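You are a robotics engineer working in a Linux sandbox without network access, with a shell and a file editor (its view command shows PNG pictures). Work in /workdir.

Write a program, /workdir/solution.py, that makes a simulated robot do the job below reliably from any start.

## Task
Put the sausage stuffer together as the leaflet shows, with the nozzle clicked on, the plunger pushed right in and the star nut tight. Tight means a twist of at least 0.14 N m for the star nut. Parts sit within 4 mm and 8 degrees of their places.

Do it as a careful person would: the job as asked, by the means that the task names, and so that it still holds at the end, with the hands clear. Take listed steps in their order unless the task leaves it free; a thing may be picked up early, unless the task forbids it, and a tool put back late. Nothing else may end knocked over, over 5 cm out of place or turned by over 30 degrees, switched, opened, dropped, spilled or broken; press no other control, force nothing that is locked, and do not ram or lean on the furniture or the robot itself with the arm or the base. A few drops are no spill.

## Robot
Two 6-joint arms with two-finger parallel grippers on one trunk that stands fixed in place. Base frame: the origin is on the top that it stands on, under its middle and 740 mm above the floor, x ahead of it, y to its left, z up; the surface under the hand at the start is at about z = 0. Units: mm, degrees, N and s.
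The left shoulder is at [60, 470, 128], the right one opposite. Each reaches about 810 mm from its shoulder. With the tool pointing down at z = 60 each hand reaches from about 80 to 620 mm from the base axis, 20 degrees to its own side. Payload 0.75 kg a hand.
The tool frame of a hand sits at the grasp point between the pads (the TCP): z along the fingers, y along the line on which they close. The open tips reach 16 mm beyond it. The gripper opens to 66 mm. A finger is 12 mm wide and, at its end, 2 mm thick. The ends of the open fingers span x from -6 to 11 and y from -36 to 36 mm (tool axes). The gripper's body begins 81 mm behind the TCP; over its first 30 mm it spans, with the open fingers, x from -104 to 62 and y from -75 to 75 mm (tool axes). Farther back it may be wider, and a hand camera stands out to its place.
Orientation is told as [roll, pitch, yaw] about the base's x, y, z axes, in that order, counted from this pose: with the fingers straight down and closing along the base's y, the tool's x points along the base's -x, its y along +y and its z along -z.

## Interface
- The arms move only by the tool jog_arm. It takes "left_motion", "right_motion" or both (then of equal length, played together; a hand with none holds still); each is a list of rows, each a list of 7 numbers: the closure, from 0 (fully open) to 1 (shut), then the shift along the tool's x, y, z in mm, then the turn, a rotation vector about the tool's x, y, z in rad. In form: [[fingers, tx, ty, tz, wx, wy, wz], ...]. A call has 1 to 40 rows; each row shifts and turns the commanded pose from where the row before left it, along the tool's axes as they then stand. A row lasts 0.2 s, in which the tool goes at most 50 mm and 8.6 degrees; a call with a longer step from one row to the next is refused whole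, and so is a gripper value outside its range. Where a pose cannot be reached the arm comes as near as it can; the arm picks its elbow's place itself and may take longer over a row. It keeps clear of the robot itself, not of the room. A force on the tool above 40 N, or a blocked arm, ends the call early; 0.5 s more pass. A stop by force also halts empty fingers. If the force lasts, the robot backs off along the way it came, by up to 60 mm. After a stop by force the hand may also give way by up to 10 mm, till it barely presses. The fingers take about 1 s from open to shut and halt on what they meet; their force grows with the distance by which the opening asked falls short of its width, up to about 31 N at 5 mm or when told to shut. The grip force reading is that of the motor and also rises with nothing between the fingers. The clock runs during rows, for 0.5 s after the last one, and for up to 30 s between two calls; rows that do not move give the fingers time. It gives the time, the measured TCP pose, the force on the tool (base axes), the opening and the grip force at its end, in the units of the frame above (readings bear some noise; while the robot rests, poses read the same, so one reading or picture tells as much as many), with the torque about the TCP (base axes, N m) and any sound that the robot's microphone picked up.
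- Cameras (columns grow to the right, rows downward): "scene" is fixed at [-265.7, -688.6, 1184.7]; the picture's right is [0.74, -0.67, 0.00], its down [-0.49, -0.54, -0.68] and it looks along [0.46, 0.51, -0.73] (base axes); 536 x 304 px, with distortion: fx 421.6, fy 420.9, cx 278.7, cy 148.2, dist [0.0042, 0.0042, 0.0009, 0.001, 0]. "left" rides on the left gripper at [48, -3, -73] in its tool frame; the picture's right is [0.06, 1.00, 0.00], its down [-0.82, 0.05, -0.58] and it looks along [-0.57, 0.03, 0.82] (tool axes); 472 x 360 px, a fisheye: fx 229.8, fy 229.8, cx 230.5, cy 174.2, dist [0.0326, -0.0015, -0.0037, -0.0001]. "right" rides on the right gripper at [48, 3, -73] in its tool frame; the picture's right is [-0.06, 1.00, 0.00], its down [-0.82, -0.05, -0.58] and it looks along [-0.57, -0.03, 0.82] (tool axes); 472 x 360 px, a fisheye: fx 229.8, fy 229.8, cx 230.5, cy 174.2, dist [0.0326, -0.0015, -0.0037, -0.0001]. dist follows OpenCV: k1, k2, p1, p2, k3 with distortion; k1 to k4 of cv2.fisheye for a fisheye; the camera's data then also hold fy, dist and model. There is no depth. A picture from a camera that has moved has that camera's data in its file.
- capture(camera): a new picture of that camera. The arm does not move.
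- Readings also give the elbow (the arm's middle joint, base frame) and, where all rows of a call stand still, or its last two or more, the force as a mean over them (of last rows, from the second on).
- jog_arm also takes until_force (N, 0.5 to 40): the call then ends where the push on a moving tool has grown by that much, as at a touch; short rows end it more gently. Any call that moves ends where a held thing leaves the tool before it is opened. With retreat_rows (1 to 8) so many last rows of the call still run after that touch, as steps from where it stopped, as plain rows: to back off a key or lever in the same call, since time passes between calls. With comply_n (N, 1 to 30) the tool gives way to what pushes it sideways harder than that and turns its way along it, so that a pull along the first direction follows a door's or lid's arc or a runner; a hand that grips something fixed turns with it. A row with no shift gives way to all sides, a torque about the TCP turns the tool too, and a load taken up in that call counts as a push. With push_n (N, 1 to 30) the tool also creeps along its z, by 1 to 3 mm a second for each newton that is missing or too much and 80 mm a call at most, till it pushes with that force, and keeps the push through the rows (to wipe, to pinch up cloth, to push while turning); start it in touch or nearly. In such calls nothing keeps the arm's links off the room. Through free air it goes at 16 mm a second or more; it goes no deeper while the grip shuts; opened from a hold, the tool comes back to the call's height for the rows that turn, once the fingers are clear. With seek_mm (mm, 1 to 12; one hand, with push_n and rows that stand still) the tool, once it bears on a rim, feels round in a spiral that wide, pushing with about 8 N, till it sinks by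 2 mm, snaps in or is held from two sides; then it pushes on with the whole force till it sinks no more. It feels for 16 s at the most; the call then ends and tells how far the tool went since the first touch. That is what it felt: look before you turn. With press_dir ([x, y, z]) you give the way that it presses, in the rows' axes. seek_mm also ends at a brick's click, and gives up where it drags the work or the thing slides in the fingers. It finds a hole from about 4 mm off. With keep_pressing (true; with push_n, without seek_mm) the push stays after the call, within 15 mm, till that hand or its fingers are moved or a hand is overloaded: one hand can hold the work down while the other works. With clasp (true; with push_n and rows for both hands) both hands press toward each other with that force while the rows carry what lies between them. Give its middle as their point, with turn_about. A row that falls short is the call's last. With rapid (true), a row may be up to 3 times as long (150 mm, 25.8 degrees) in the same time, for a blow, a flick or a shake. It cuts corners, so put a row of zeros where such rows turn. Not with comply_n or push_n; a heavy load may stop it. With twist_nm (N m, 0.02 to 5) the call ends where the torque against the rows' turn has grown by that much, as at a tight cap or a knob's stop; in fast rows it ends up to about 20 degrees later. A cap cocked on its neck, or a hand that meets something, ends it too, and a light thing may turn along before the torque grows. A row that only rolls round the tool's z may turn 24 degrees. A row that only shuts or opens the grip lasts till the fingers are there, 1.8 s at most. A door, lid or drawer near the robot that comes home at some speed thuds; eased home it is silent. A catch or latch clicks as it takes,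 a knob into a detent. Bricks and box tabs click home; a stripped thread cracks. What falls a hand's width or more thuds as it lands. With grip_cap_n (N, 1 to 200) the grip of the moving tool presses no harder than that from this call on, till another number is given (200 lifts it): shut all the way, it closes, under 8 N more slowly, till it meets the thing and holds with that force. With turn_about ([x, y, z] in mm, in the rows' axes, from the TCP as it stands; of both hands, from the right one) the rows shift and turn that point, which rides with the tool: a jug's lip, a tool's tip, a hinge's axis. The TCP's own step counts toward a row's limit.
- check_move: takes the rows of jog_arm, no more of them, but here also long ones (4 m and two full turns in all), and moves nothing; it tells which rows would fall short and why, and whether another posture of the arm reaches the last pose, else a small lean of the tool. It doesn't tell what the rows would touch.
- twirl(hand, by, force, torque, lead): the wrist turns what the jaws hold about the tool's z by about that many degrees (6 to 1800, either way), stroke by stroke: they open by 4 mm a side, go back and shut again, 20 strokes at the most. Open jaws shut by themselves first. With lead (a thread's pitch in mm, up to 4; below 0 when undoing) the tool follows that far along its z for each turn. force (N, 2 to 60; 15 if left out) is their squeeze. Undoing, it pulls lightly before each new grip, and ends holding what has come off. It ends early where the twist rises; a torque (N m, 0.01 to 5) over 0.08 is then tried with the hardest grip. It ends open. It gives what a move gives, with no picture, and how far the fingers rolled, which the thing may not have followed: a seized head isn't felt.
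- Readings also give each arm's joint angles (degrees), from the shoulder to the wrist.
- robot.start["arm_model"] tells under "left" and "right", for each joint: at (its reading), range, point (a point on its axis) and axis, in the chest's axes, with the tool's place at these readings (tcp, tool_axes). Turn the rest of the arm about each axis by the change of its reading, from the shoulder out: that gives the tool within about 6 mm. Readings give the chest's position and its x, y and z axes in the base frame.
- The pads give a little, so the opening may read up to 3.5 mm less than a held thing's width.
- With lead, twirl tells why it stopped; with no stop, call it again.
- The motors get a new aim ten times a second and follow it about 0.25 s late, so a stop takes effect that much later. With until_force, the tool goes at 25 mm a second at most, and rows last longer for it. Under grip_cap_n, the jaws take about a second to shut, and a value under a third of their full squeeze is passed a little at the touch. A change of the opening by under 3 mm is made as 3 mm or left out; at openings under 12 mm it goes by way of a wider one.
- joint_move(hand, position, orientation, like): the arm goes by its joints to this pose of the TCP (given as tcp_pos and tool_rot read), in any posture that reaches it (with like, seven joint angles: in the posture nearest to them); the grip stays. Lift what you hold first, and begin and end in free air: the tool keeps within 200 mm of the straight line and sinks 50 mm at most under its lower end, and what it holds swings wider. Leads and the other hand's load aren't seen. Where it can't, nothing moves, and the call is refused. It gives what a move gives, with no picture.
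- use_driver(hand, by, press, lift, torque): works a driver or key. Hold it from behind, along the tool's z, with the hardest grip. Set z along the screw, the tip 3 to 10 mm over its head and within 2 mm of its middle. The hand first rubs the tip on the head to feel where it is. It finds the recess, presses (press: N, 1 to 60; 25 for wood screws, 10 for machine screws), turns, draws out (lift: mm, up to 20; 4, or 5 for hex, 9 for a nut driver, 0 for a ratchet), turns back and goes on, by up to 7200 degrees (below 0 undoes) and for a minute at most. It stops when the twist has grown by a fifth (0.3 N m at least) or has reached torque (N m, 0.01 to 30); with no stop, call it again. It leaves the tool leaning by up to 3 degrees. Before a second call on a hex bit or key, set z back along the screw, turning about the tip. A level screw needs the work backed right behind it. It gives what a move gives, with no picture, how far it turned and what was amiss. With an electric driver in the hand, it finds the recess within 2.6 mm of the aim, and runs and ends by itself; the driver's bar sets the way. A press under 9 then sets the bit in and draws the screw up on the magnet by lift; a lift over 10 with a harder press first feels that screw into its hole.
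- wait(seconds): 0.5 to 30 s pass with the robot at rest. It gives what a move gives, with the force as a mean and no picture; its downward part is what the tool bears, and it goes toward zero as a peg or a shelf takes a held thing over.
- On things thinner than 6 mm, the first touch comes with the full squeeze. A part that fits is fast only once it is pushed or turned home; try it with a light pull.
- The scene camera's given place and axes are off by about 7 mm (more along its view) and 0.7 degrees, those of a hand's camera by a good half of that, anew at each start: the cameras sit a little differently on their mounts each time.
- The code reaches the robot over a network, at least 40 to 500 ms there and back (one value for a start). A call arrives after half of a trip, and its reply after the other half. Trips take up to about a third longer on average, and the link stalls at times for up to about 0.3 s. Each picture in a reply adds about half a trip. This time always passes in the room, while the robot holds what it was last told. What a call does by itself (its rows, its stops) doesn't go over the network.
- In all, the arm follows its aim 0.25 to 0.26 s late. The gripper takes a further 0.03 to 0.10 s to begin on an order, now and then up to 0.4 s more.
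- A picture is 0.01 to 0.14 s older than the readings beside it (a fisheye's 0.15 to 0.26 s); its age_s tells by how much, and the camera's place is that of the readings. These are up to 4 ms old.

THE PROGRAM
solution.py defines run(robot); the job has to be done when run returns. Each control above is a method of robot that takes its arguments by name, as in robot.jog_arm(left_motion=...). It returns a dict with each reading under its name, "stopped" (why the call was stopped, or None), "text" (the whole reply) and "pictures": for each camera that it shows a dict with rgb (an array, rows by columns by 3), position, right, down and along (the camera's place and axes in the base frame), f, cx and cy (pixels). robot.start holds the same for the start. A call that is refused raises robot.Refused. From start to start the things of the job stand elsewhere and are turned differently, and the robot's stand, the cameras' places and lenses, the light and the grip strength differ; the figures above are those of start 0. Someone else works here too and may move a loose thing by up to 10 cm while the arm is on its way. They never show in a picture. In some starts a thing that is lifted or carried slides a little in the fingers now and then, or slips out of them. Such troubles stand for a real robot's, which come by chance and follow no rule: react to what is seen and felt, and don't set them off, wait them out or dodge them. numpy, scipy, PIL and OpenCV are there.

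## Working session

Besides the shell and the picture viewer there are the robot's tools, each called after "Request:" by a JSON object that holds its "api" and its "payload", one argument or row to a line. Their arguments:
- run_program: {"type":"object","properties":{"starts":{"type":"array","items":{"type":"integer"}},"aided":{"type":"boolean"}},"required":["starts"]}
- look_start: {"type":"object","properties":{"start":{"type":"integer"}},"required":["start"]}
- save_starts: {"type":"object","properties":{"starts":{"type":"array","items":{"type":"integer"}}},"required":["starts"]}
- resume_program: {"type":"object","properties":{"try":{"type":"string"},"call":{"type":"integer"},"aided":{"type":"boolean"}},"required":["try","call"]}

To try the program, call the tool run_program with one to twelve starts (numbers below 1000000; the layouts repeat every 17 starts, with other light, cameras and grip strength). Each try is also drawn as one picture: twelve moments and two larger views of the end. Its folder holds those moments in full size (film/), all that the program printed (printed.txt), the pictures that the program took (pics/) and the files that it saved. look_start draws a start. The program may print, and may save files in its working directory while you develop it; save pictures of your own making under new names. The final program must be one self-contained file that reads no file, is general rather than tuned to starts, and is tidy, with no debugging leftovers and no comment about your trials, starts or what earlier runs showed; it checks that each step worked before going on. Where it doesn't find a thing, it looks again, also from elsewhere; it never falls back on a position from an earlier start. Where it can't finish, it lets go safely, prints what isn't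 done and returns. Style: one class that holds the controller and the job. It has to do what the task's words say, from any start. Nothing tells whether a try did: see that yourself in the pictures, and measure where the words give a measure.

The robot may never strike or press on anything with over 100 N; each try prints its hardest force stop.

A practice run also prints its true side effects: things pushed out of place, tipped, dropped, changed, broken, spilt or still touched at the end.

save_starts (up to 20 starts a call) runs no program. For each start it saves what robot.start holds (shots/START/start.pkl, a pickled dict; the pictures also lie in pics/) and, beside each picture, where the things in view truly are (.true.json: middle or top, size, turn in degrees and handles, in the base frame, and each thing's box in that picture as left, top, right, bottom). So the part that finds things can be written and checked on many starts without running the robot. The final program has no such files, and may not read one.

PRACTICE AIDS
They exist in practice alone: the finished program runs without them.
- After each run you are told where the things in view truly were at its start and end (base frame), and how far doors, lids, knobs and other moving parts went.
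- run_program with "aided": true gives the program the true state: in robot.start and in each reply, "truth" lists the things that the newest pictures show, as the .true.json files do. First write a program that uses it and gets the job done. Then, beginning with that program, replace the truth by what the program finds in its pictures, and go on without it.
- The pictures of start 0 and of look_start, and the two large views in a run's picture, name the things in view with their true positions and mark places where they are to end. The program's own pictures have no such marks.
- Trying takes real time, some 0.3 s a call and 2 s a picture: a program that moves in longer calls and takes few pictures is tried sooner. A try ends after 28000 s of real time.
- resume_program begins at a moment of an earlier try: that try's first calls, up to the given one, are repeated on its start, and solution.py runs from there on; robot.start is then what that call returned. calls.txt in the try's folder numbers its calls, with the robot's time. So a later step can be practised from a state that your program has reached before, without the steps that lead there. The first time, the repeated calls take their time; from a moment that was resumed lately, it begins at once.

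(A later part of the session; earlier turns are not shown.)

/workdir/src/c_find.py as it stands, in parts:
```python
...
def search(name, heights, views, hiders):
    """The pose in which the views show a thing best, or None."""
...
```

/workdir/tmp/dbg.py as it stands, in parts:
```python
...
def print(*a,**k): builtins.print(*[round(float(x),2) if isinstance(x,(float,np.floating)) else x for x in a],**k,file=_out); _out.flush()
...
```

Request:
{"api": "run_program", "payload": {
  "starts": [49,50,51,52,53,54,55,56,57,58,59,60]
}}

```text
start 49: the program ran to its end; ended at 1610 s after 763 calls; force stops 0; side effects: none; picture: runs/045_start49/film.png
truly, at the start (base frame, mm): stuffer barrel middle [192.0, 80.0, 42.0], turned -22.0 degrees; plunger middle [120.0, -192.0, 33.0], turned -66.0 degrees; stuffer lever middle [467.0, -201.0, 6.0], turned 87.0 degrees; sausage nozzle middle [136.0, 237.0, 30.0], turned -80.0 degrees; star nut middle [440.0, 162.0, 11.0], turned 42.0 degrees; barrel rest middle [189.0, 83.0, 15.0], turned -112.0 degrees; nozzle rest middle [138.0, 232.0, 13.0], turned -60.0 degrees; plunger rest middle [116.0, -185.0, 14.0], turned -66.0 degrees; lever rest middle [380.0, -390.0, 8.0], turned 180.0 degrees; leaflet middle [601.0, 15.0, 133.0], turned -90.0 degrees
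truly, at the end (base frame, mm): stuffer barrel middle [319.0, 19.0, 68.0], turned -1.0 degrees; plunger middle [320.0, -42.0, 68.0], turned -89.0 degrees; stuffer lever middle [301.0, -118.0, 78.0], turned 143.0 degrees; sausage nozzle middle [319.0, 125.0, 68.0], turned -168.0 degrees; star nut middle [390.0, -185.0, 93.0], turned -150.0 degrees; lever rest middle [380.0, -390.0, 8.0], turned 180.0 degrees; nozzle rest middle [138.0, 232.0, 13.0], turned -60.0 degrees; meat basin middle [580.0, 480.0, 36.0], turned -90.0 degrees; plunger rest middle [114.0, -186.0, 14.0], turned -67.0 degrees
Setback while starting the nut: the nut has moved
The stuffer is put together.

start 50: the program ran to its end; ended at 2043 s after 1309 calls; force stops 0; side effects: none; picture: runs/045_start50/film.png
truly, at the start (base frame, mm): stuffer barrel middle [198.0, 203.0, 42.0], turned 23.0 degrees; plunger middle [241.0, -41.0, 33.0], turned -67.0 degrees; stuffer lever middle [462.0, -177.0, 15.0], turned 37.0 degrees; sausage nozzle middle [298.0, 368.0, 30.0], turned -146.0 degrees; star nut middle [444.0, 368.0, 11.0], turned 71.0 degrees; nozzle rest middle [295.0, 363.0, 13.0], turned -126.0 degrees; barrel rest middle [194.0, 203.0, 15.0], turned -67.0 degrees; lever rest middle [472.0, -216.0, 8.0], turned 171.0 degrees
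truly, at the end (base frame, mm): stuffer barrel middle [420.0, 219.0, 68.0], turned 0.0 degrees; plunger middle [420.0, 158.0, 68.0], turned -90.0 degrees; stuffer lever middle [401.0, 79.0, 78.0], turned 144.0 degrees; sausage nozzle middle [418.0, 325.0, 68.0], turned -174.0 degrees; star nut middle [490.0, 15.0, 93.0], turned 143.0 degrees; nozzle rest middle [295.0, 363.0, 13.0], turned -126.0 degrees; barrel rest middle [191.0, 205.0, 15.0], turned -64.0 degrees; lever rest middle [472.0, -216.0, 8.0], turned 171.0 degrees
Setback while seating the barrel: the barrel has slipped out
Setback while putting the plunger in: stopped in row 6 (right hand): the held thing left the tool; the commanded pose is now the measured one
Setback while putting the plunger in: the plunger's head catches on the barrel
The stuffer is put together.

start 51: the program ran to its end; ended at 2105 s after 971 calls; force stops 0; side effects: none; picture: runs/045_start51/film.png
truly, at the start (base frame, mm): stuffer barrel middle [273.0, 259.0, 42.0], turned 10.0 degrees; plunger middle [308.0, -132.0, 33.0], turned -83.0 degrees; stuffer lever middle [570.0, -306.0, 8.0], turned -90.0 degrees; sausage nozzle middle [446.0, 379.0, 30.0], turned -141.0 degrees; star nut middle [448.0, 276.0, 11.0], turned 154.0 degrees; barrel rest middle [269.0, 260.0, 15.0], turned -80.0 degrees; plunger rest middle [307.0, -124.0, 14.0], turned -83.0 degrees; nozzle rest middle [444.0, 374.0, 13.0], turned -121.0 degrees; leaflet middle [703.0, 117.0, 133.0], turned -89.0 degrees; lever rest middle [561.0, -272.0, 8.0], turned 180.0 degrees
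truly, at the end (base frame, mm): stuffer barrel middle [419.0, 119.0, 68.0], turned -1.0 degrees; plunger middle [420.0, 58.0, 68.0], turned -90.0 degrees; stuffer lever middle [401.0, -20.0, 78.0], turned 143.0 degrees; sausage nozzle middle [419.0, 225.0, 68.0], turned -2.0 degrees; star nut middle [490.0, -85.0, 93.0], turned 152.0 degrees; nozzle rest middle [444.0, 374.0, 13.0], turned -121.0 degrees; barrel rest middle [269.0, 260.0, 15.0], turned -80.0 degrees; lever rest middle [561.0, -272.0, 8.0], turned 180.0 degrees; plunger rest middle [305.0, -125.0, 14.0], turned -84.0 degrees
Setback while moving the nut aside: the nut has moved
The stuffer is put together.

start 52: the program ran to its end; ended at 1516 s after 972 calls; force stops 4, the hardest at 53 N; side effects: none; picture: runs/045_start52/film.png
truly, at the start (base frame, mm): stuffer barrel middle [238.0, 155.0, 42.0], turned 30.0 degrees; plunger middle [207.0, -64.0, 33.0], turned -109.0 degrees; stuffer lever middle [388.0, -239.0, 8.0], turned -69.0 degrees; sausage nozzle middle [289.0, 354.0, 30.0], turned -108.0 degrees; star nut middle [447.0, 273.0, 11.0], turned 78.0 degrees; nozzle rest middle [289.0, 348.0, 13.0], turned -88.0 degrees; plunger rest middle [210.0, -57.0, 14.0], turned -109.0 degrees; barrel rest middle [234.0, 155.0, 15.0], turned -60.0 degrees; lever rest middle [411.0, -235.0, 8.0], turned -169.0 degrees; leaflet middle [693.0, -14.0, 133.0], turned -89.0 degrees
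truly, at the end (base frame, mm): stuffer barrel middle [420.0, 118.0, 68.0], turned 0.0 degrees; plunger middle [422.0, 56.0, 73.0], turned -90.0 degrees; stuffer lever middle [319.0, -82.0, 6.0], turned 109.0 degrees; sausage nozzle middle [421.0, 225.0, 68.0], turned 0.0 degrees; star nut middle [280.0, -351.0, 11.0], turned -179.0 degrees; nozzle rest middle [289.0, 348.0, 13.0], turned -88.0 degrees; lever rest middle [411.0, -235.0, 8.0], turned -169.0 degrees; barrel rest middle [235.0, 155.0, 15.0], turned -59.0 degrees
Setback while putting the lever on: the lever does not sit in its place
Setback while putting the lever on: stopped in row 1 (left hand): the force on the tool passed its limit at 52 N (the readings are from after the stop); the commanded pose is now the measured one
Setback while putting the lever on: stopped in row 1 (left hand): the force on the tool passed its limit at 45 N (the readings are from after the stop); the commanded pose is now the measured one
Setback while putting the lever on: stopped in row 1 (left hand): the force on the tool passed its limit at 53 N (the readings are from after the stop); the commanded pose is now the measured one
Setback while putting the lever on: stopped in row 11 (left hand): the force on the tool passed its limit at 40 N (the readings are from after the stop); the commanded pose is now the measured one
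Setback while putting the lever on: stopped in row 5 (left hand): the held thing left the tool; the commanded pose is now the measured one
Setback while putting the lever on: the left arm falls short
Not done: putting the lever on, checking the plunger, starting the nut, tightening the nut

start 53: the program ran to its end; ended at 1470 s after 982 calls; force stops 0; side effects: none; picture: runs/045_start53/film.png
truly, at the start (base frame, mm): stuffer barrel middle [192.0, 253.0, 42.0], turned 30.0 degrees; plunger middle [279.0, -96.0, 33.0], turned -53.0 degrees; stuffer lever middle [455.0, -230.0, 8.0], turned -106.0 degrees; sausage nozzle middle [327.0, 401.0, 30.0], turned -75.0 degrees; star nut middle [550.0, 393.0, 11.0], turned -100.0 degrees; plunger rest middle [274.0, -90.0, 14.0], turned -53.0 degrees; nozzle rest middle [330.0, 397.0, 13.0], turned -55.0 degrees; barrel rest middle [188.0, 253.0, 15.0], turned -60.0 degrees; lever rest middle [496.0, -181.0, 8.0], turned -160.0 degrees
truly, at the end (base frame, mm): stuffer barrel middle [419.0, 219.0, 68.0], turned -1.0 degrees; plunger middle [420.0, 159.0, 68.0], turned -90.0 degrees; stuffer lever middle [400.0, 80.0, 78.0], turned 144.0 degrees; sausage nozzle middle [419.0, 325.0, 68.0], turned -179.0 degrees; star nut middle [490.0, 15.0, 93.0], turned -92.0 degrees; nozzle rest middle [330.0, 397.0, 13.0], turned -55.0 degrees; barrel rest middle [189.0, 253.0, 15.0], turned -59.0 degrees; lever rest middle [496.0, -181.0, 8.0], turned -160.0 degrees; plunger rest middle [274.0, -90.0, 14.0], turned -53.0 degrees
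The stuffer is put together.

start 54: the program ran to its end; ended at 1947 s after 1012 calls; force stops 0; side effects: none; picture: runs/045_start54/film.png
truly, at the start (base frame, mm): stuffer barrel middle [271.0, 120.0, 42.0], turned 2.0 degrees; plunger middle [296.0, -127.0, 33.0], turned -96.0 degrees; stuffer lever middle [434.0, -319.0, 6.0], turned 108.0 degrees; sausage nozzle middle [367.0, 385.0, 30.0], turned -99.0 degrees; star nut middle [489.0, 254.0, 11.0], turned -128.0 degrees; plunger rest middle [297.0, -119.0, 14.0], turned -96.0 degrees; nozzle rest middle [368.0, 380.0, 13.0], turned -79.0 degrees; barrel rest middle [267.0, 121.0, 15.0], turned -88.0 degrees; lever rest middle [546.0, -272.0, 8.0], turned 175.0 degrees; leaflet middle [681.0, 48.0, 133.0], turned -81.0 degrees
truly, at the end (base frame, mm): stuffer barrel middle [420.0, 119.0, 68.0], turned -1.0 degrees; plunger middle [420.0, 58.0, 68.0], turned -90.0 degrees; stuffer lever middle [401.0, -21.0, 78.0], turned 144.0 degrees; sausage nozzle middle [420.0, 225.0, 68.0], turned -8.0 degrees; star nut middle [490.0, -85.0, 93.0], turned -150.0 degrees; nozzle rest middle [368.0, 380.0, 13.0], turned -79.0 degrees; lever rest middle [546.0, -272.0, 8.0], turned 175.0 degrees; plunger rest middle [295.0, -119.0, 14.0], turned -97.0 degrees; barrel rest middle [268.0, 121.0, 15.0], turned -88.0 degrees
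Setback while starting the nut: the right arm falls short
The stuffer is put together.

start 55: the program ran to its end; ended at 1622 s after 833 calls; force stops 1, the hardest at 46 N; side effects: none; picture: runs/045_start55/film.png
truly, at the start (base frame, mm): stuffer barrel middle [100.0, 159.0, 42.0], turned 22.0 degrees; plunger middle [123.0, -172.0, 33.0], turned -117.0 degrees; stuffer lever middle [394.0, -205.0, 6.0], turned -175.0 degrees; sausage nozzle middle [195.0, 370.0, 30.0], turned -108.0 degrees; star nut middle [376.0, 300.0, 11.0], turned 18.0 degrees; leaflet middle [608.0, 157.0, 133.0], turned -90.0 degrees; nozzle rest middle [195.0, 364.0, 13.0], turned -88.0 degrees; meat basin middle [580.0, 580.0, 36.0], turned -90.0 degrees; lever rest middle [380.0, -290.0, 8.0], turned 180.0 degrees; barrel rest middle [96.0, 159.0, 15.0], turned -68.0 degrees
truly, at the end (base frame, mm): stuffer barrel middle [319.0, 119.0, 68.0], turned -179.0 degrees; plunger middle [320.0, 59.0, 68.0], turned -90.0 degrees; stuffer lever middle [273.0, 27.0, 62.0], turned 142.0 degrees; sausage nozzle middle [319.0, 225.0, 68.0], turned -179.0 degrees; star nut middle [390.0, -85.0, 93.0], turned -142.0 degrees; nozzle rest middle [193.0, 364.0, 13.0], turned -92.0 degrees; lever rest middle [380.0, -290.0, 8.0], turned 180.0 degrees; meat basin middle [580.0, 580.0, 36.0], turned -90.0 degrees; plunger rest middle [127.0, -165.0, 14.0], turned -117.0 degrees; barrel rest middle [96.0, 160.0, 15.0], turned -68.0 degrees
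Setback while putting the plunger in: the right arm falls short
Setback while checking the plunger: stopped in row 4 (right hand): the force on the tool passed its limit at 46 N (the readings are from after the stop); the commanded pose is now the measured one
Setback while starting the nut: the nut has moved
The stuffer is put together.

start 56: the program ran to its end; ended at 1398 s after 922 calls; force stops 0; side effects: none; picture: runs/045_start56/film.png
truly, at the start (base frame, mm): stuffer barrel middle [147.0, 215.0, 42.0], turned 33.0 degrees; plunger middle [250.0, -101.0, 33.0], turned -94.0 degrees; stuffer lever middle [415.0, -196.0, 8.0], turned 88.0 degrees; sausage nozzle middle [243.0, 424.0, 30.0], turned -145.0 degrees; star nut middle [377.0, 412.0, 11.0], turned -124.0 degrees; nozzle rest middle [239.0, 419.0, 13.0], turned -125.0 degrees; barrel rest middle [143.0, 215.0, 15.0], turned -57.0 degrees; lever rest middle [430.0, -240.0, 8.0], turned -180.0 degrees; leaflet middle [589.0, 257.0, 133.0], turned -82.0 degrees
truly, at the end (base frame, mm): stuffer barrel middle [370.0, 169.0, 68.0], turned -1.0 degrees; plunger middle [370.0, 108.0, 68.0], turned -90.0 degrees; stuffer lever middle [350.0, 30.0, 78.0], turned 144.0 degrees; sausage nozzle middle [369.0, 276.0, 68.0], turned 18.0 degrees; star nut middle [440.0, -35.0, 93.0], turned -22.0 degrees; nozzle rest middle [239.0, 418.0, 13.0], turned -133.0 degrees; lever rest middle [430.0, -240.0, 8.0], turned 180.0 degrees; barrel rest middle [144.0, 216.0, 15.0], turned -57.0 degrees; leaflet middle [589.0, 257.0, 133.0], turned -82.0 degrees; plunger rest middle [248.0, -94.0, 14.0], turned -94.0 degrees
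The stuffer is put together.

start 57: the program did not end by itself; ended at 100 s after 50 calls; force stops 0; side effects: none; picture: runs/045_start57/film.png
truly, at the start (base frame, mm): stuffer barrel middle [224.0, 174.0, 42.0], turned 21.0 degrees; plunger middle [223.0, -130.0, 33.0], turned -115.0 degrees; stuffer lever middle [480.0, -390.0, 8.0], turned -141.0 degrees; sausage nozzle middle [268.0, 372.0, 30.0], turned -141.0 degrees; star nut middle [458.0, 276.0, 11.0], turned 172.0 degrees; plunger rest middle [226.0, -123.0, 14.0], turned -115.0 degrees; barrel rest middle [220.0, 174.0, 15.0], turned -69.0 degrees; nozzle rest middle [265.0, 367.0, 13.0], turned -121.0 degrees; leaflet middle [662.0, 73.0, 133.0], turned -83.0 degrees; lever rest middle [551.0, -314.0, 8.0], turned -167.0 degrees
truly, at the end (base frame, mm): stuffer barrel middle [224.0, 174.0, 42.0], turned 21.0 degrees; plunger middle [223.0, -130.0, 33.0], turned -115.0 degrees; stuffer lever middle [480.0, -390.0, 8.0], turned -141.0 degrees; sausage nozzle middle [268.0, 372.0, 30.0], turned -141.0 degrees; star nut middle [458.0, 276.0, 11.0], turned 172.0 degrees; nozzle rest middle [265.0, 367.0, 13.0], turned -121.0 degrees; barrel rest middle [220.0, 174.0, 15.0], turned -69.0 degrees; lever rest middle [551.0, -314.0, 8.0], turned -167.0 degrees; plunger rest middle [226.0, -123.0, 14.0], turned -115.0 degrees

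start 58: the program ran to its end; ended at 1495 s after 806 calls; force stops 0; side effects: none; picture: runs/045_start58/film.png
truly, at the start (base frame, mm): stuffer barrel middle [227.0, 212.0, 42.0], turned 33.0 degrees; plunger middle [199.0, -20.0, 33.0], turned -66.0 degrees; stuffer lever middle [431.0, -126.0, 6.0], turned -136.0 degrees; sausage nozzle middle [463.0, 399.0, 30.0], turned -146.0 degrees; star nut middle [547.0, 420.0, 11.0], turned -43.0 degrees; barrel rest middle [223.0, 212.0, 15.0], turned -57.0 degrees; nozzle rest middle [460.0, 395.0, 13.0], turned -126.0 degrees; leaflet middle [649.0, 166.0, 133.0], turned -92.0 degrees; plunger rest middle [196.0, -13.0, 14.0], turned -66.0 degrees
truly, at the end (base frame, mm): stuffer barrel middle [420.0, 219.0, 68.0], turned -1.0 degrees; plunger middle [420.0, 159.0, 68.0], turned -90.0 degrees; stuffer lever middle [400.0, 80.0, 78.0], turned 144.0 degrees; sausage nozzle middle [420.0, 325.0, 68.0], turned -16.0 degrees; star nut middle [490.0, 15.0, 93.0], turned -33.0 degrees; nozzle rest middle [460.0, 395.0, 13.0], turned -126.0 degrees; barrel rest middle [223.0, 212.0, 15.0], turned -57.0 degrees; lever rest middle [485.0, -195.0, 8.0], turned -178.0 degrees
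The stuffer is put together.

start 59: the program ran to its end; ended at 1952 s after 1023 calls; force stops 0; side effects: none; picture: runs/045_start59/film.png
truly, at the start (base frame, mm): stuffer barrel middle [226.0, 270.0, 42.0], turned 13.0 degrees; plunger middle [308.0, -53.0, 33.0], turned -78.0 degrees; stuffer lever middle [487.0, -272.0, 6.0], turned 174.0 degrees; sausage nozzle middle [402.0, 488.0, 30.0], turned -80.0 degrees; star nut middle [512.0, 366.0, 11.0], turned 94.0 degrees; barrel rest middle [222.0, 272.0, 15.0], turned -77.0 degrees; nozzle rest middle [405.0, 483.0, 13.0], turned -61.0 degrees; plunger rest middle [306.0, -45.0, 14.0], turned -78.0 degrees
truly, at the end (base frame, mm): stuffer barrel middle [419.0, 219.0, 68.0], turned -1.0 degrees; plunger middle [419.0, 158.0, 68.0], turned -90.0 degrees; stuffer lever middle [400.0, 78.0, 78.0], turned 144.0 degrees; sausage nozzle middle [419.0, 325.0, 68.0], turned -2.0 degrees; star nut middle [490.0, 15.0, 93.0], turned 140.0 degrees; nozzle rest middle [404.0, 483.0, 13.0], turned -61.0 degrees; barrel rest middle [222.0, 272.0, 15.0], turned -77.0 degrees; lever rest middle [480.0, -190.0, 8.0], turned 180.0 degrees
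The stuffer is put together.

start 60: the program ran to its end; ended at 1289 s after 578 calls; force stops 0; side effects: none; picture: runs/045_start60/film.png
truly, at the start (base frame, mm): stuffer barrel middle [285.0, 239.0, 42.0], turned 5.0 degrees; plunger middle [244.0, -76.0, 33.0], turned -96.0 degrees; stuffer lever middle [491.0, -247.0, 18.0], turned 20.0 degrees; sausage nozzle middle [459.0, 365.0, 30.0], turned -113.0 degrees; star nut middle [473.0, 284.0, 11.0], turned -106.0 degrees; plunger rest middle [244.0, -68.0, 14.0], turned -96.0 degrees; barrel rest middle [281.0, 241.0, 15.0], turned -85.0 degrees; nozzle rest middle [459.0, 360.0, 13.0], turned -93.0 degrees; lever rest middle [467.0, -280.0, 8.0], turned -169.0 degrees; leaflet middle [682.0, 111.0, 133.0], turned -86.0 degrees
truly, at the end (base frame, mm): stuffer barrel middle [419.0, 119.0, 68.0], turned -1.0 degrees; plunger middle [419.0, 58.0, 68.0], turned -90.0 degrees; stuffer lever middle [495.0, -247.0, 21.0], turned 20.0 degrees; sausage nozzle middle [419.0, 225.0, 68.0], turned -4.0 degrees; star nut middle [252.0, -296.0, 11.0], turned -60.0 degrees; nozzle rest middle [459.0, 360.0, 13.0], turned -93.0 degrees; barrel rest middle [281.0, 241.0, 15.0], turned -85.0 degrees; lever rest middle [471.0, -280.0, 8.0], turned -169.0 degrees
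Setback while putting the lever on: the lever is not between the fingers
Setback while putting the lever on: the lever has moved
Setback while putting the lever on: the lever has moved
Setback while putting the lever on: the lever has moved
Setback while putting the lever on: the lever lies out of reach
Setback while putting the lever on: the lever has moved
Setback while putting the lever on: the lever has moved
Not done: putting the lever on, checking the plunger, starting the nut, tightening the nut
```

```bash
cd /workdir; ls runs/045_start57; cat runs/045_start57/printed.txt | tail; tail -5 runs/045_start57/calls.txt | cut -c1-250; free -m; nproc; cat /sys/fs/cgroup/memory.max 2>/dev/null; cat /sys/fs/cgroup/memory.events 2>/dev/null; grep -a "rss" runs/044*/dbg.txt
```

```text
calls.txt
film
film.png
pics
printed.txt
solution.py
46 89.1 s capture
47 93.5 s jog_arm
48 94.7 s wait
49 94.9 s capture
50 100.3 s jog_arm
               total        used        free      shared  buff/cache   available
Mem:            3984         381        3473          13         371        3602
Swap:              0           0           0
2
runs/044_start43/dbg.txt:cpu 157.73 rss MB 453.64
runs/044_start45/dbg.txt:cpu 100.01 rss MB 450.22
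runs/044_start46/dbg.txt:cpu 154.75 rss MB 452.76
runs/044_start48/dbg.txt:cpu 127.45 rss MB 448.81
```

View /workdir/runs/045_start52/film.png

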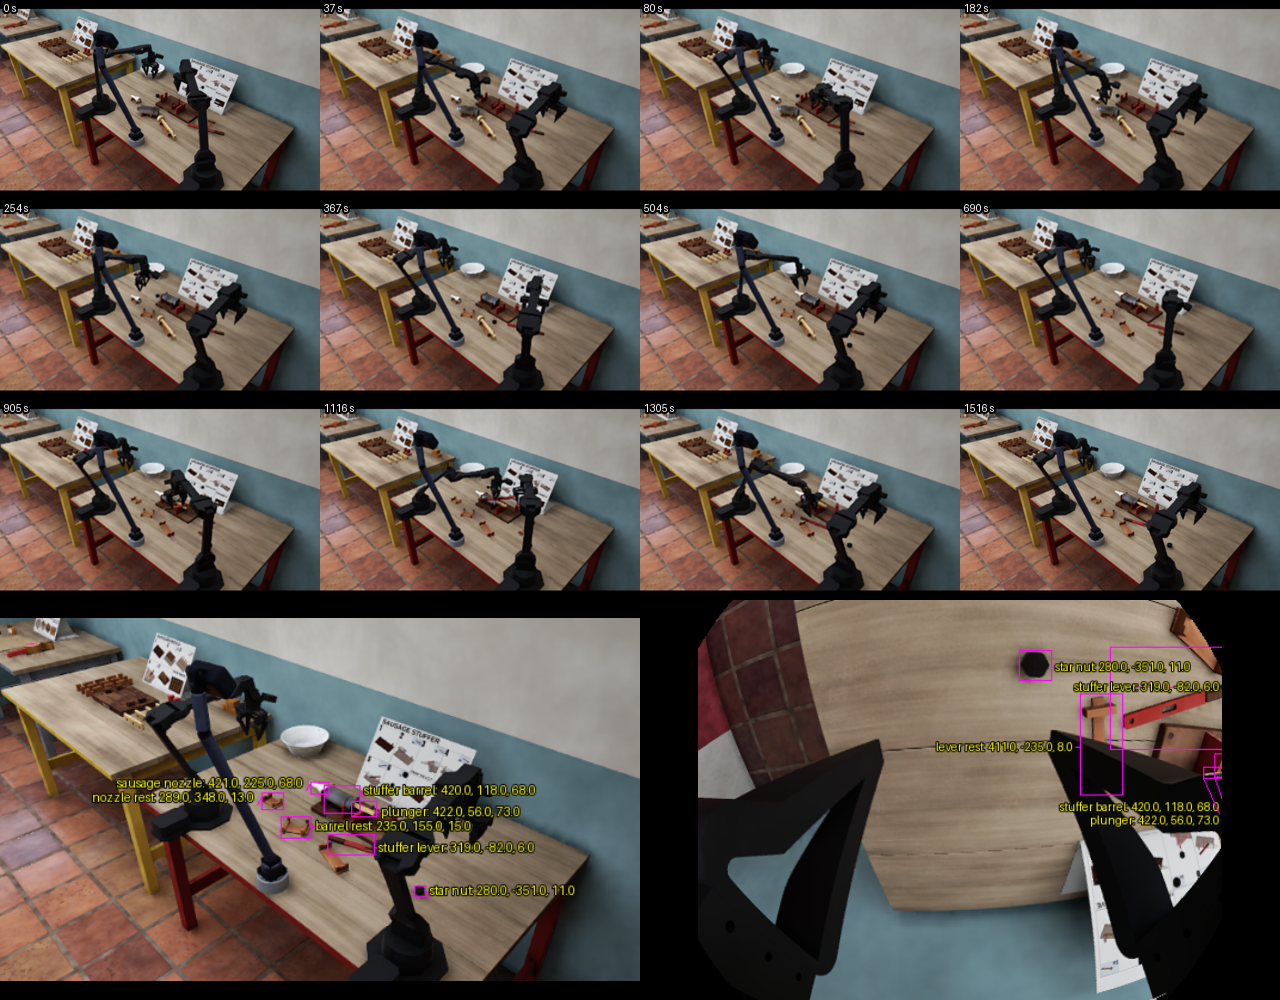

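```bash
cd /workdir && dmesg 2>/dev/null | tail -3; ls runs/045_start52/pics | wc -l; ls runs/045_start52/pics | tail -8; cat tmp/sv.py; grep -n capture runs/045_start52/calls.txt | tail -62 | awk '{printf "%s@%s ", $1,$2}' | sed 's/[0-9]*://g'
```

```text
316
987_left.json
987_left.png
991_left.json
991_left.png
996_left.json
996_left.png
998_right.json
998_right.png
# usage: sv.py run idx... ; draws logged views with their fits
exec(open('/workdir/tmp/dev.py').read())
a=sys.argv[1:]; s=2; cols=3; half=None
while a[0][0]=='-':
    if a[0]=='-s': s=int(a[1])
    if a[0]=='-c': cols=int(a[1])
    if a[0]=='-w': half=[int(x) for x in a[1].split(',')]
    a=a[2:]
ims=[]
for x in a:
    if 'start' in x: d=pickle.load(open(f'/workdir/runs/{x}/log.pkl','rb')); continue
    raw=x.endswith('r'); v=d['views'][int(x.rstrip('r'))]
    im=draw(v,[] if raw else [(SHAPES[n],v.pose@T) for n,T in dict(getattr(v,'fits',[])).items()],s,mask=not raw)
    if half: im=np.ascontiguousarray(im[half[1]*s:half[3]*s,half[0]*s:half[2]*s])
    cv2.putText(im,x,(5,18),0,.6,(0,255,255),2); ims.append(im)
mont(ims,'/workdir/tmp/a.png',min(cols,len(ims)))
536@847.1 538@848.8 544@854.4 546@856.1 552@865.6 554@867.5 565@889.5 568@906.7 572@916.8 578@932.5 591@945.8 595@950.1 600@956.6 604@962.7 617@988.0 623@1007.5 635@1020.0 641@1026.0 651@1036.9 656@1044.1 662@1053.1 664@1055.0 677@1067.1 679@1068.8 692@1081.2 694@1082.8 703@1091.0 705@1092.8 715@1102.5 717@1104.1 747@1157.3 753@1176.0 759@1182.9 766@1189.8 774@1198.9 779@1206.1 784@1217.0 786@1218.8 795@1227.4 797@1229.1 812@1254.0 828@1286.5 834@1305.2 839@1311.2 845@1317.3 855@1328.0 860@1335.4 865@1343.8 867@1345.6 875@1353.3 877@1355.0 895@1380.3 909@1412.2 915@1432.4 920@1438.5 923@1441.7 929@1449.1 933@1455.2 938@1463.4 940@1465.1 950@1474.9 952@1476.6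 
```

```bash
cd /workdir && cat > tmp/pv.py <<'EOF'
# usage: pv.py [-c cols] run t0 t1 [step] : montage of the program's pictures taken between these robot times
import sys,glob,cv2,numpy as np,re
a=sys.argv[1:]; cols=4; s=1.0
while a[0][0]=='-':
    if a[0]=='-c': cols=int(a[1])
    if a[0]=='-s': s=float(a[1])
    a=a[2:]
run=f'/workdir/runs/{a[0]}'
caps=[(int(l.split()[0]),float(l.split()[1])) for l in open(run+'/calls.txt') if 'capture' in l]
pics=sorted(glob.glob(run+'/pics/*.png'),key=lambda p:int(re.search(r'/(\d+)_',p.split('pics')[1]).group(1)))
pics=pics[len(pics)-len(caps):]
if ',' in a[1]: want=[int(x) for x in a[1].split(',') if x]; sel=[(c,p) for c,p in zip(caps,pics) if c[0] in want]
else: sel=[(c,p) for c,p in zip(caps,pics) if float(a[1])<=c[1]<=float(a[2])][::int(a[3]) if len(a)>3 else 1]
ims=[]
for c,p in sel:
    im=cv2.resize(cv2.imread(p),None,fx=s,fy=s,interpolation=cv2.INTER_AREA if s<1 else cv2.INTER_CUBIC); cv2.putText(im,'%d %ds %s'%(c[0],c[1],p.split('_')[-1][0]),(5,18),0,.55,(0,255,255),2); ims.append(im)
while len(ims)%cols: ims.append(ims[0]*0)
cv2.imwrite('/workdir/tmp/a.png',np.vstack([np.hstack(ims[i:i+cols]) for i in range(0,len(ims),cols)])); print(len(sel),len(caps),len(pics))
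EOF
python3 tmp/pv.py -c 4 -s 0.75 045_start52 660 910
```

```text
29 155 155
```

View /workdir/tmp/a.png

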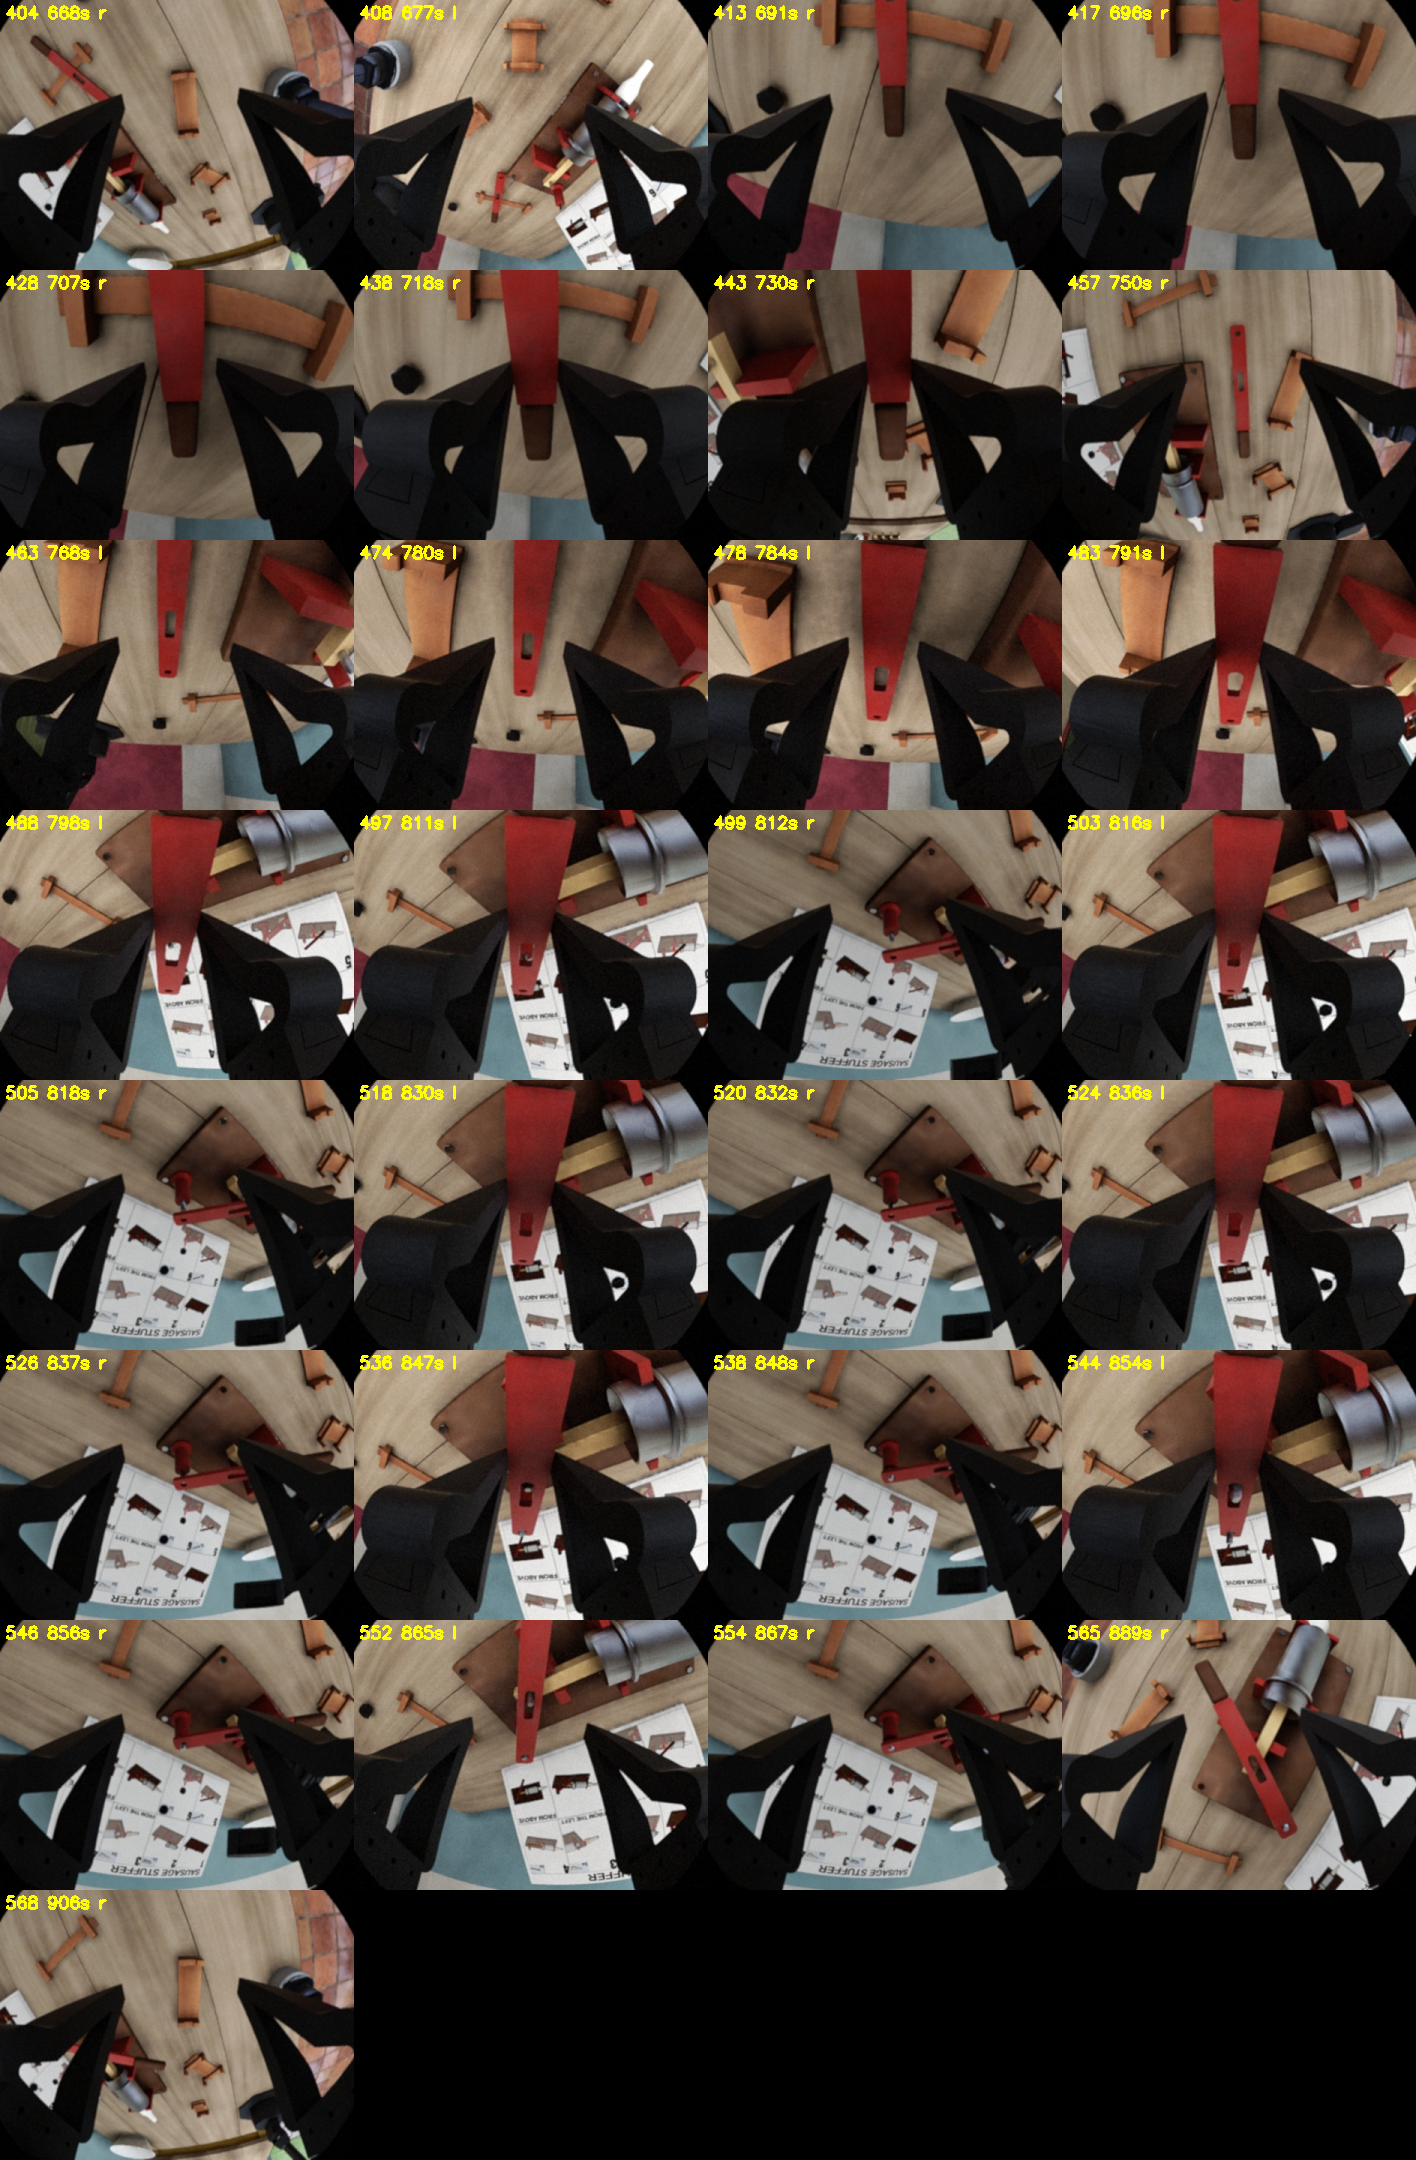

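```bash
cd /workdir && grep -n capture runs/045_start55/calls.txt | sed -n '60,135p' | awk '{printf "%s@%d ", $1,$2}' | sed 's/[0-9]*://g'; python3 tmp/pv.py -c 6 -s 0.55 045_start55 780 1010
```

```text
309@624 314@633 321@646 323@648 336@664 338@666 341@669 343@672 358@690 360@692 370@713 385@740 388@748 392@757 398@765 403@772 410@781 414@789 420@803 422@805 427@811 429@813 442@828 444@831 454@842 456@844 463@852 465@855 471@866 473@868 479@887 494@916 498@928 503@935 512@955 515@960 518@966 521@973 524@978 528@996 532@1002 538@1009 545@1019 549@1032 556@1046 558@1048 563@1054 565@1056 576@1069 578@1071 599@1095 601@1097 608@1112 610@1114 615@1129 621@1144 636@1188 652@1233 667@1277 684@1323 701@1369 719@1416 758@1486 797@1557 832@1616 26 124 124
```

View /workdir/tmp/a.png

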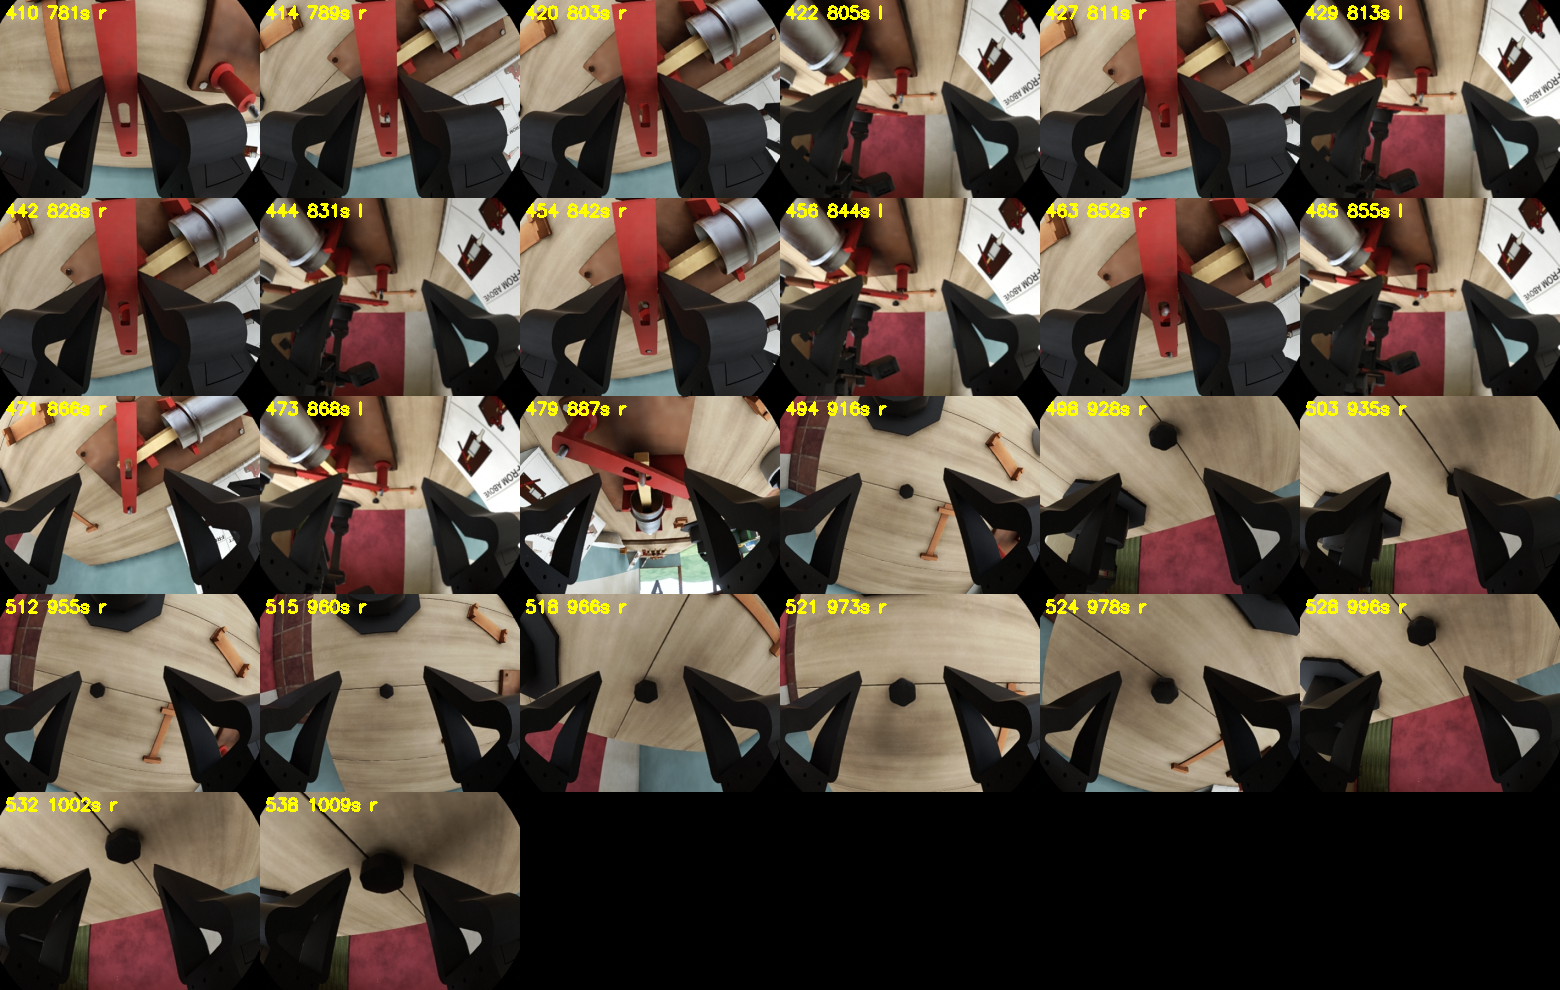

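```bash
cd /workdir && grep -n capture runs/045_start60/calls.txt | tail -42 | awk '{printf "%s@%d ", $1,$2}' | sed 's/[0-9]*://g'; python3 tmp/pv.py -c 5 -s 0.65 045_start60 690 900
```

```text
354@708 356@710 376@733 378@736 387@758 406@790 409@799 412@822 416@834 421@858 429@868 433@873 445@896 448@909 451@924 454@941 458@952 463@972 472@990 475@999 478@1008 481@1017 484@1026 487@1036 491@1046 496@1064 505@1078 508@1087 512@1098 517@1117 526@1132 535@1156 538@1164 541@1177 545@1188 550@1211 559@1227 562@1236 565@1244 568@1258 572@1268 577@1283 15 107 107
```

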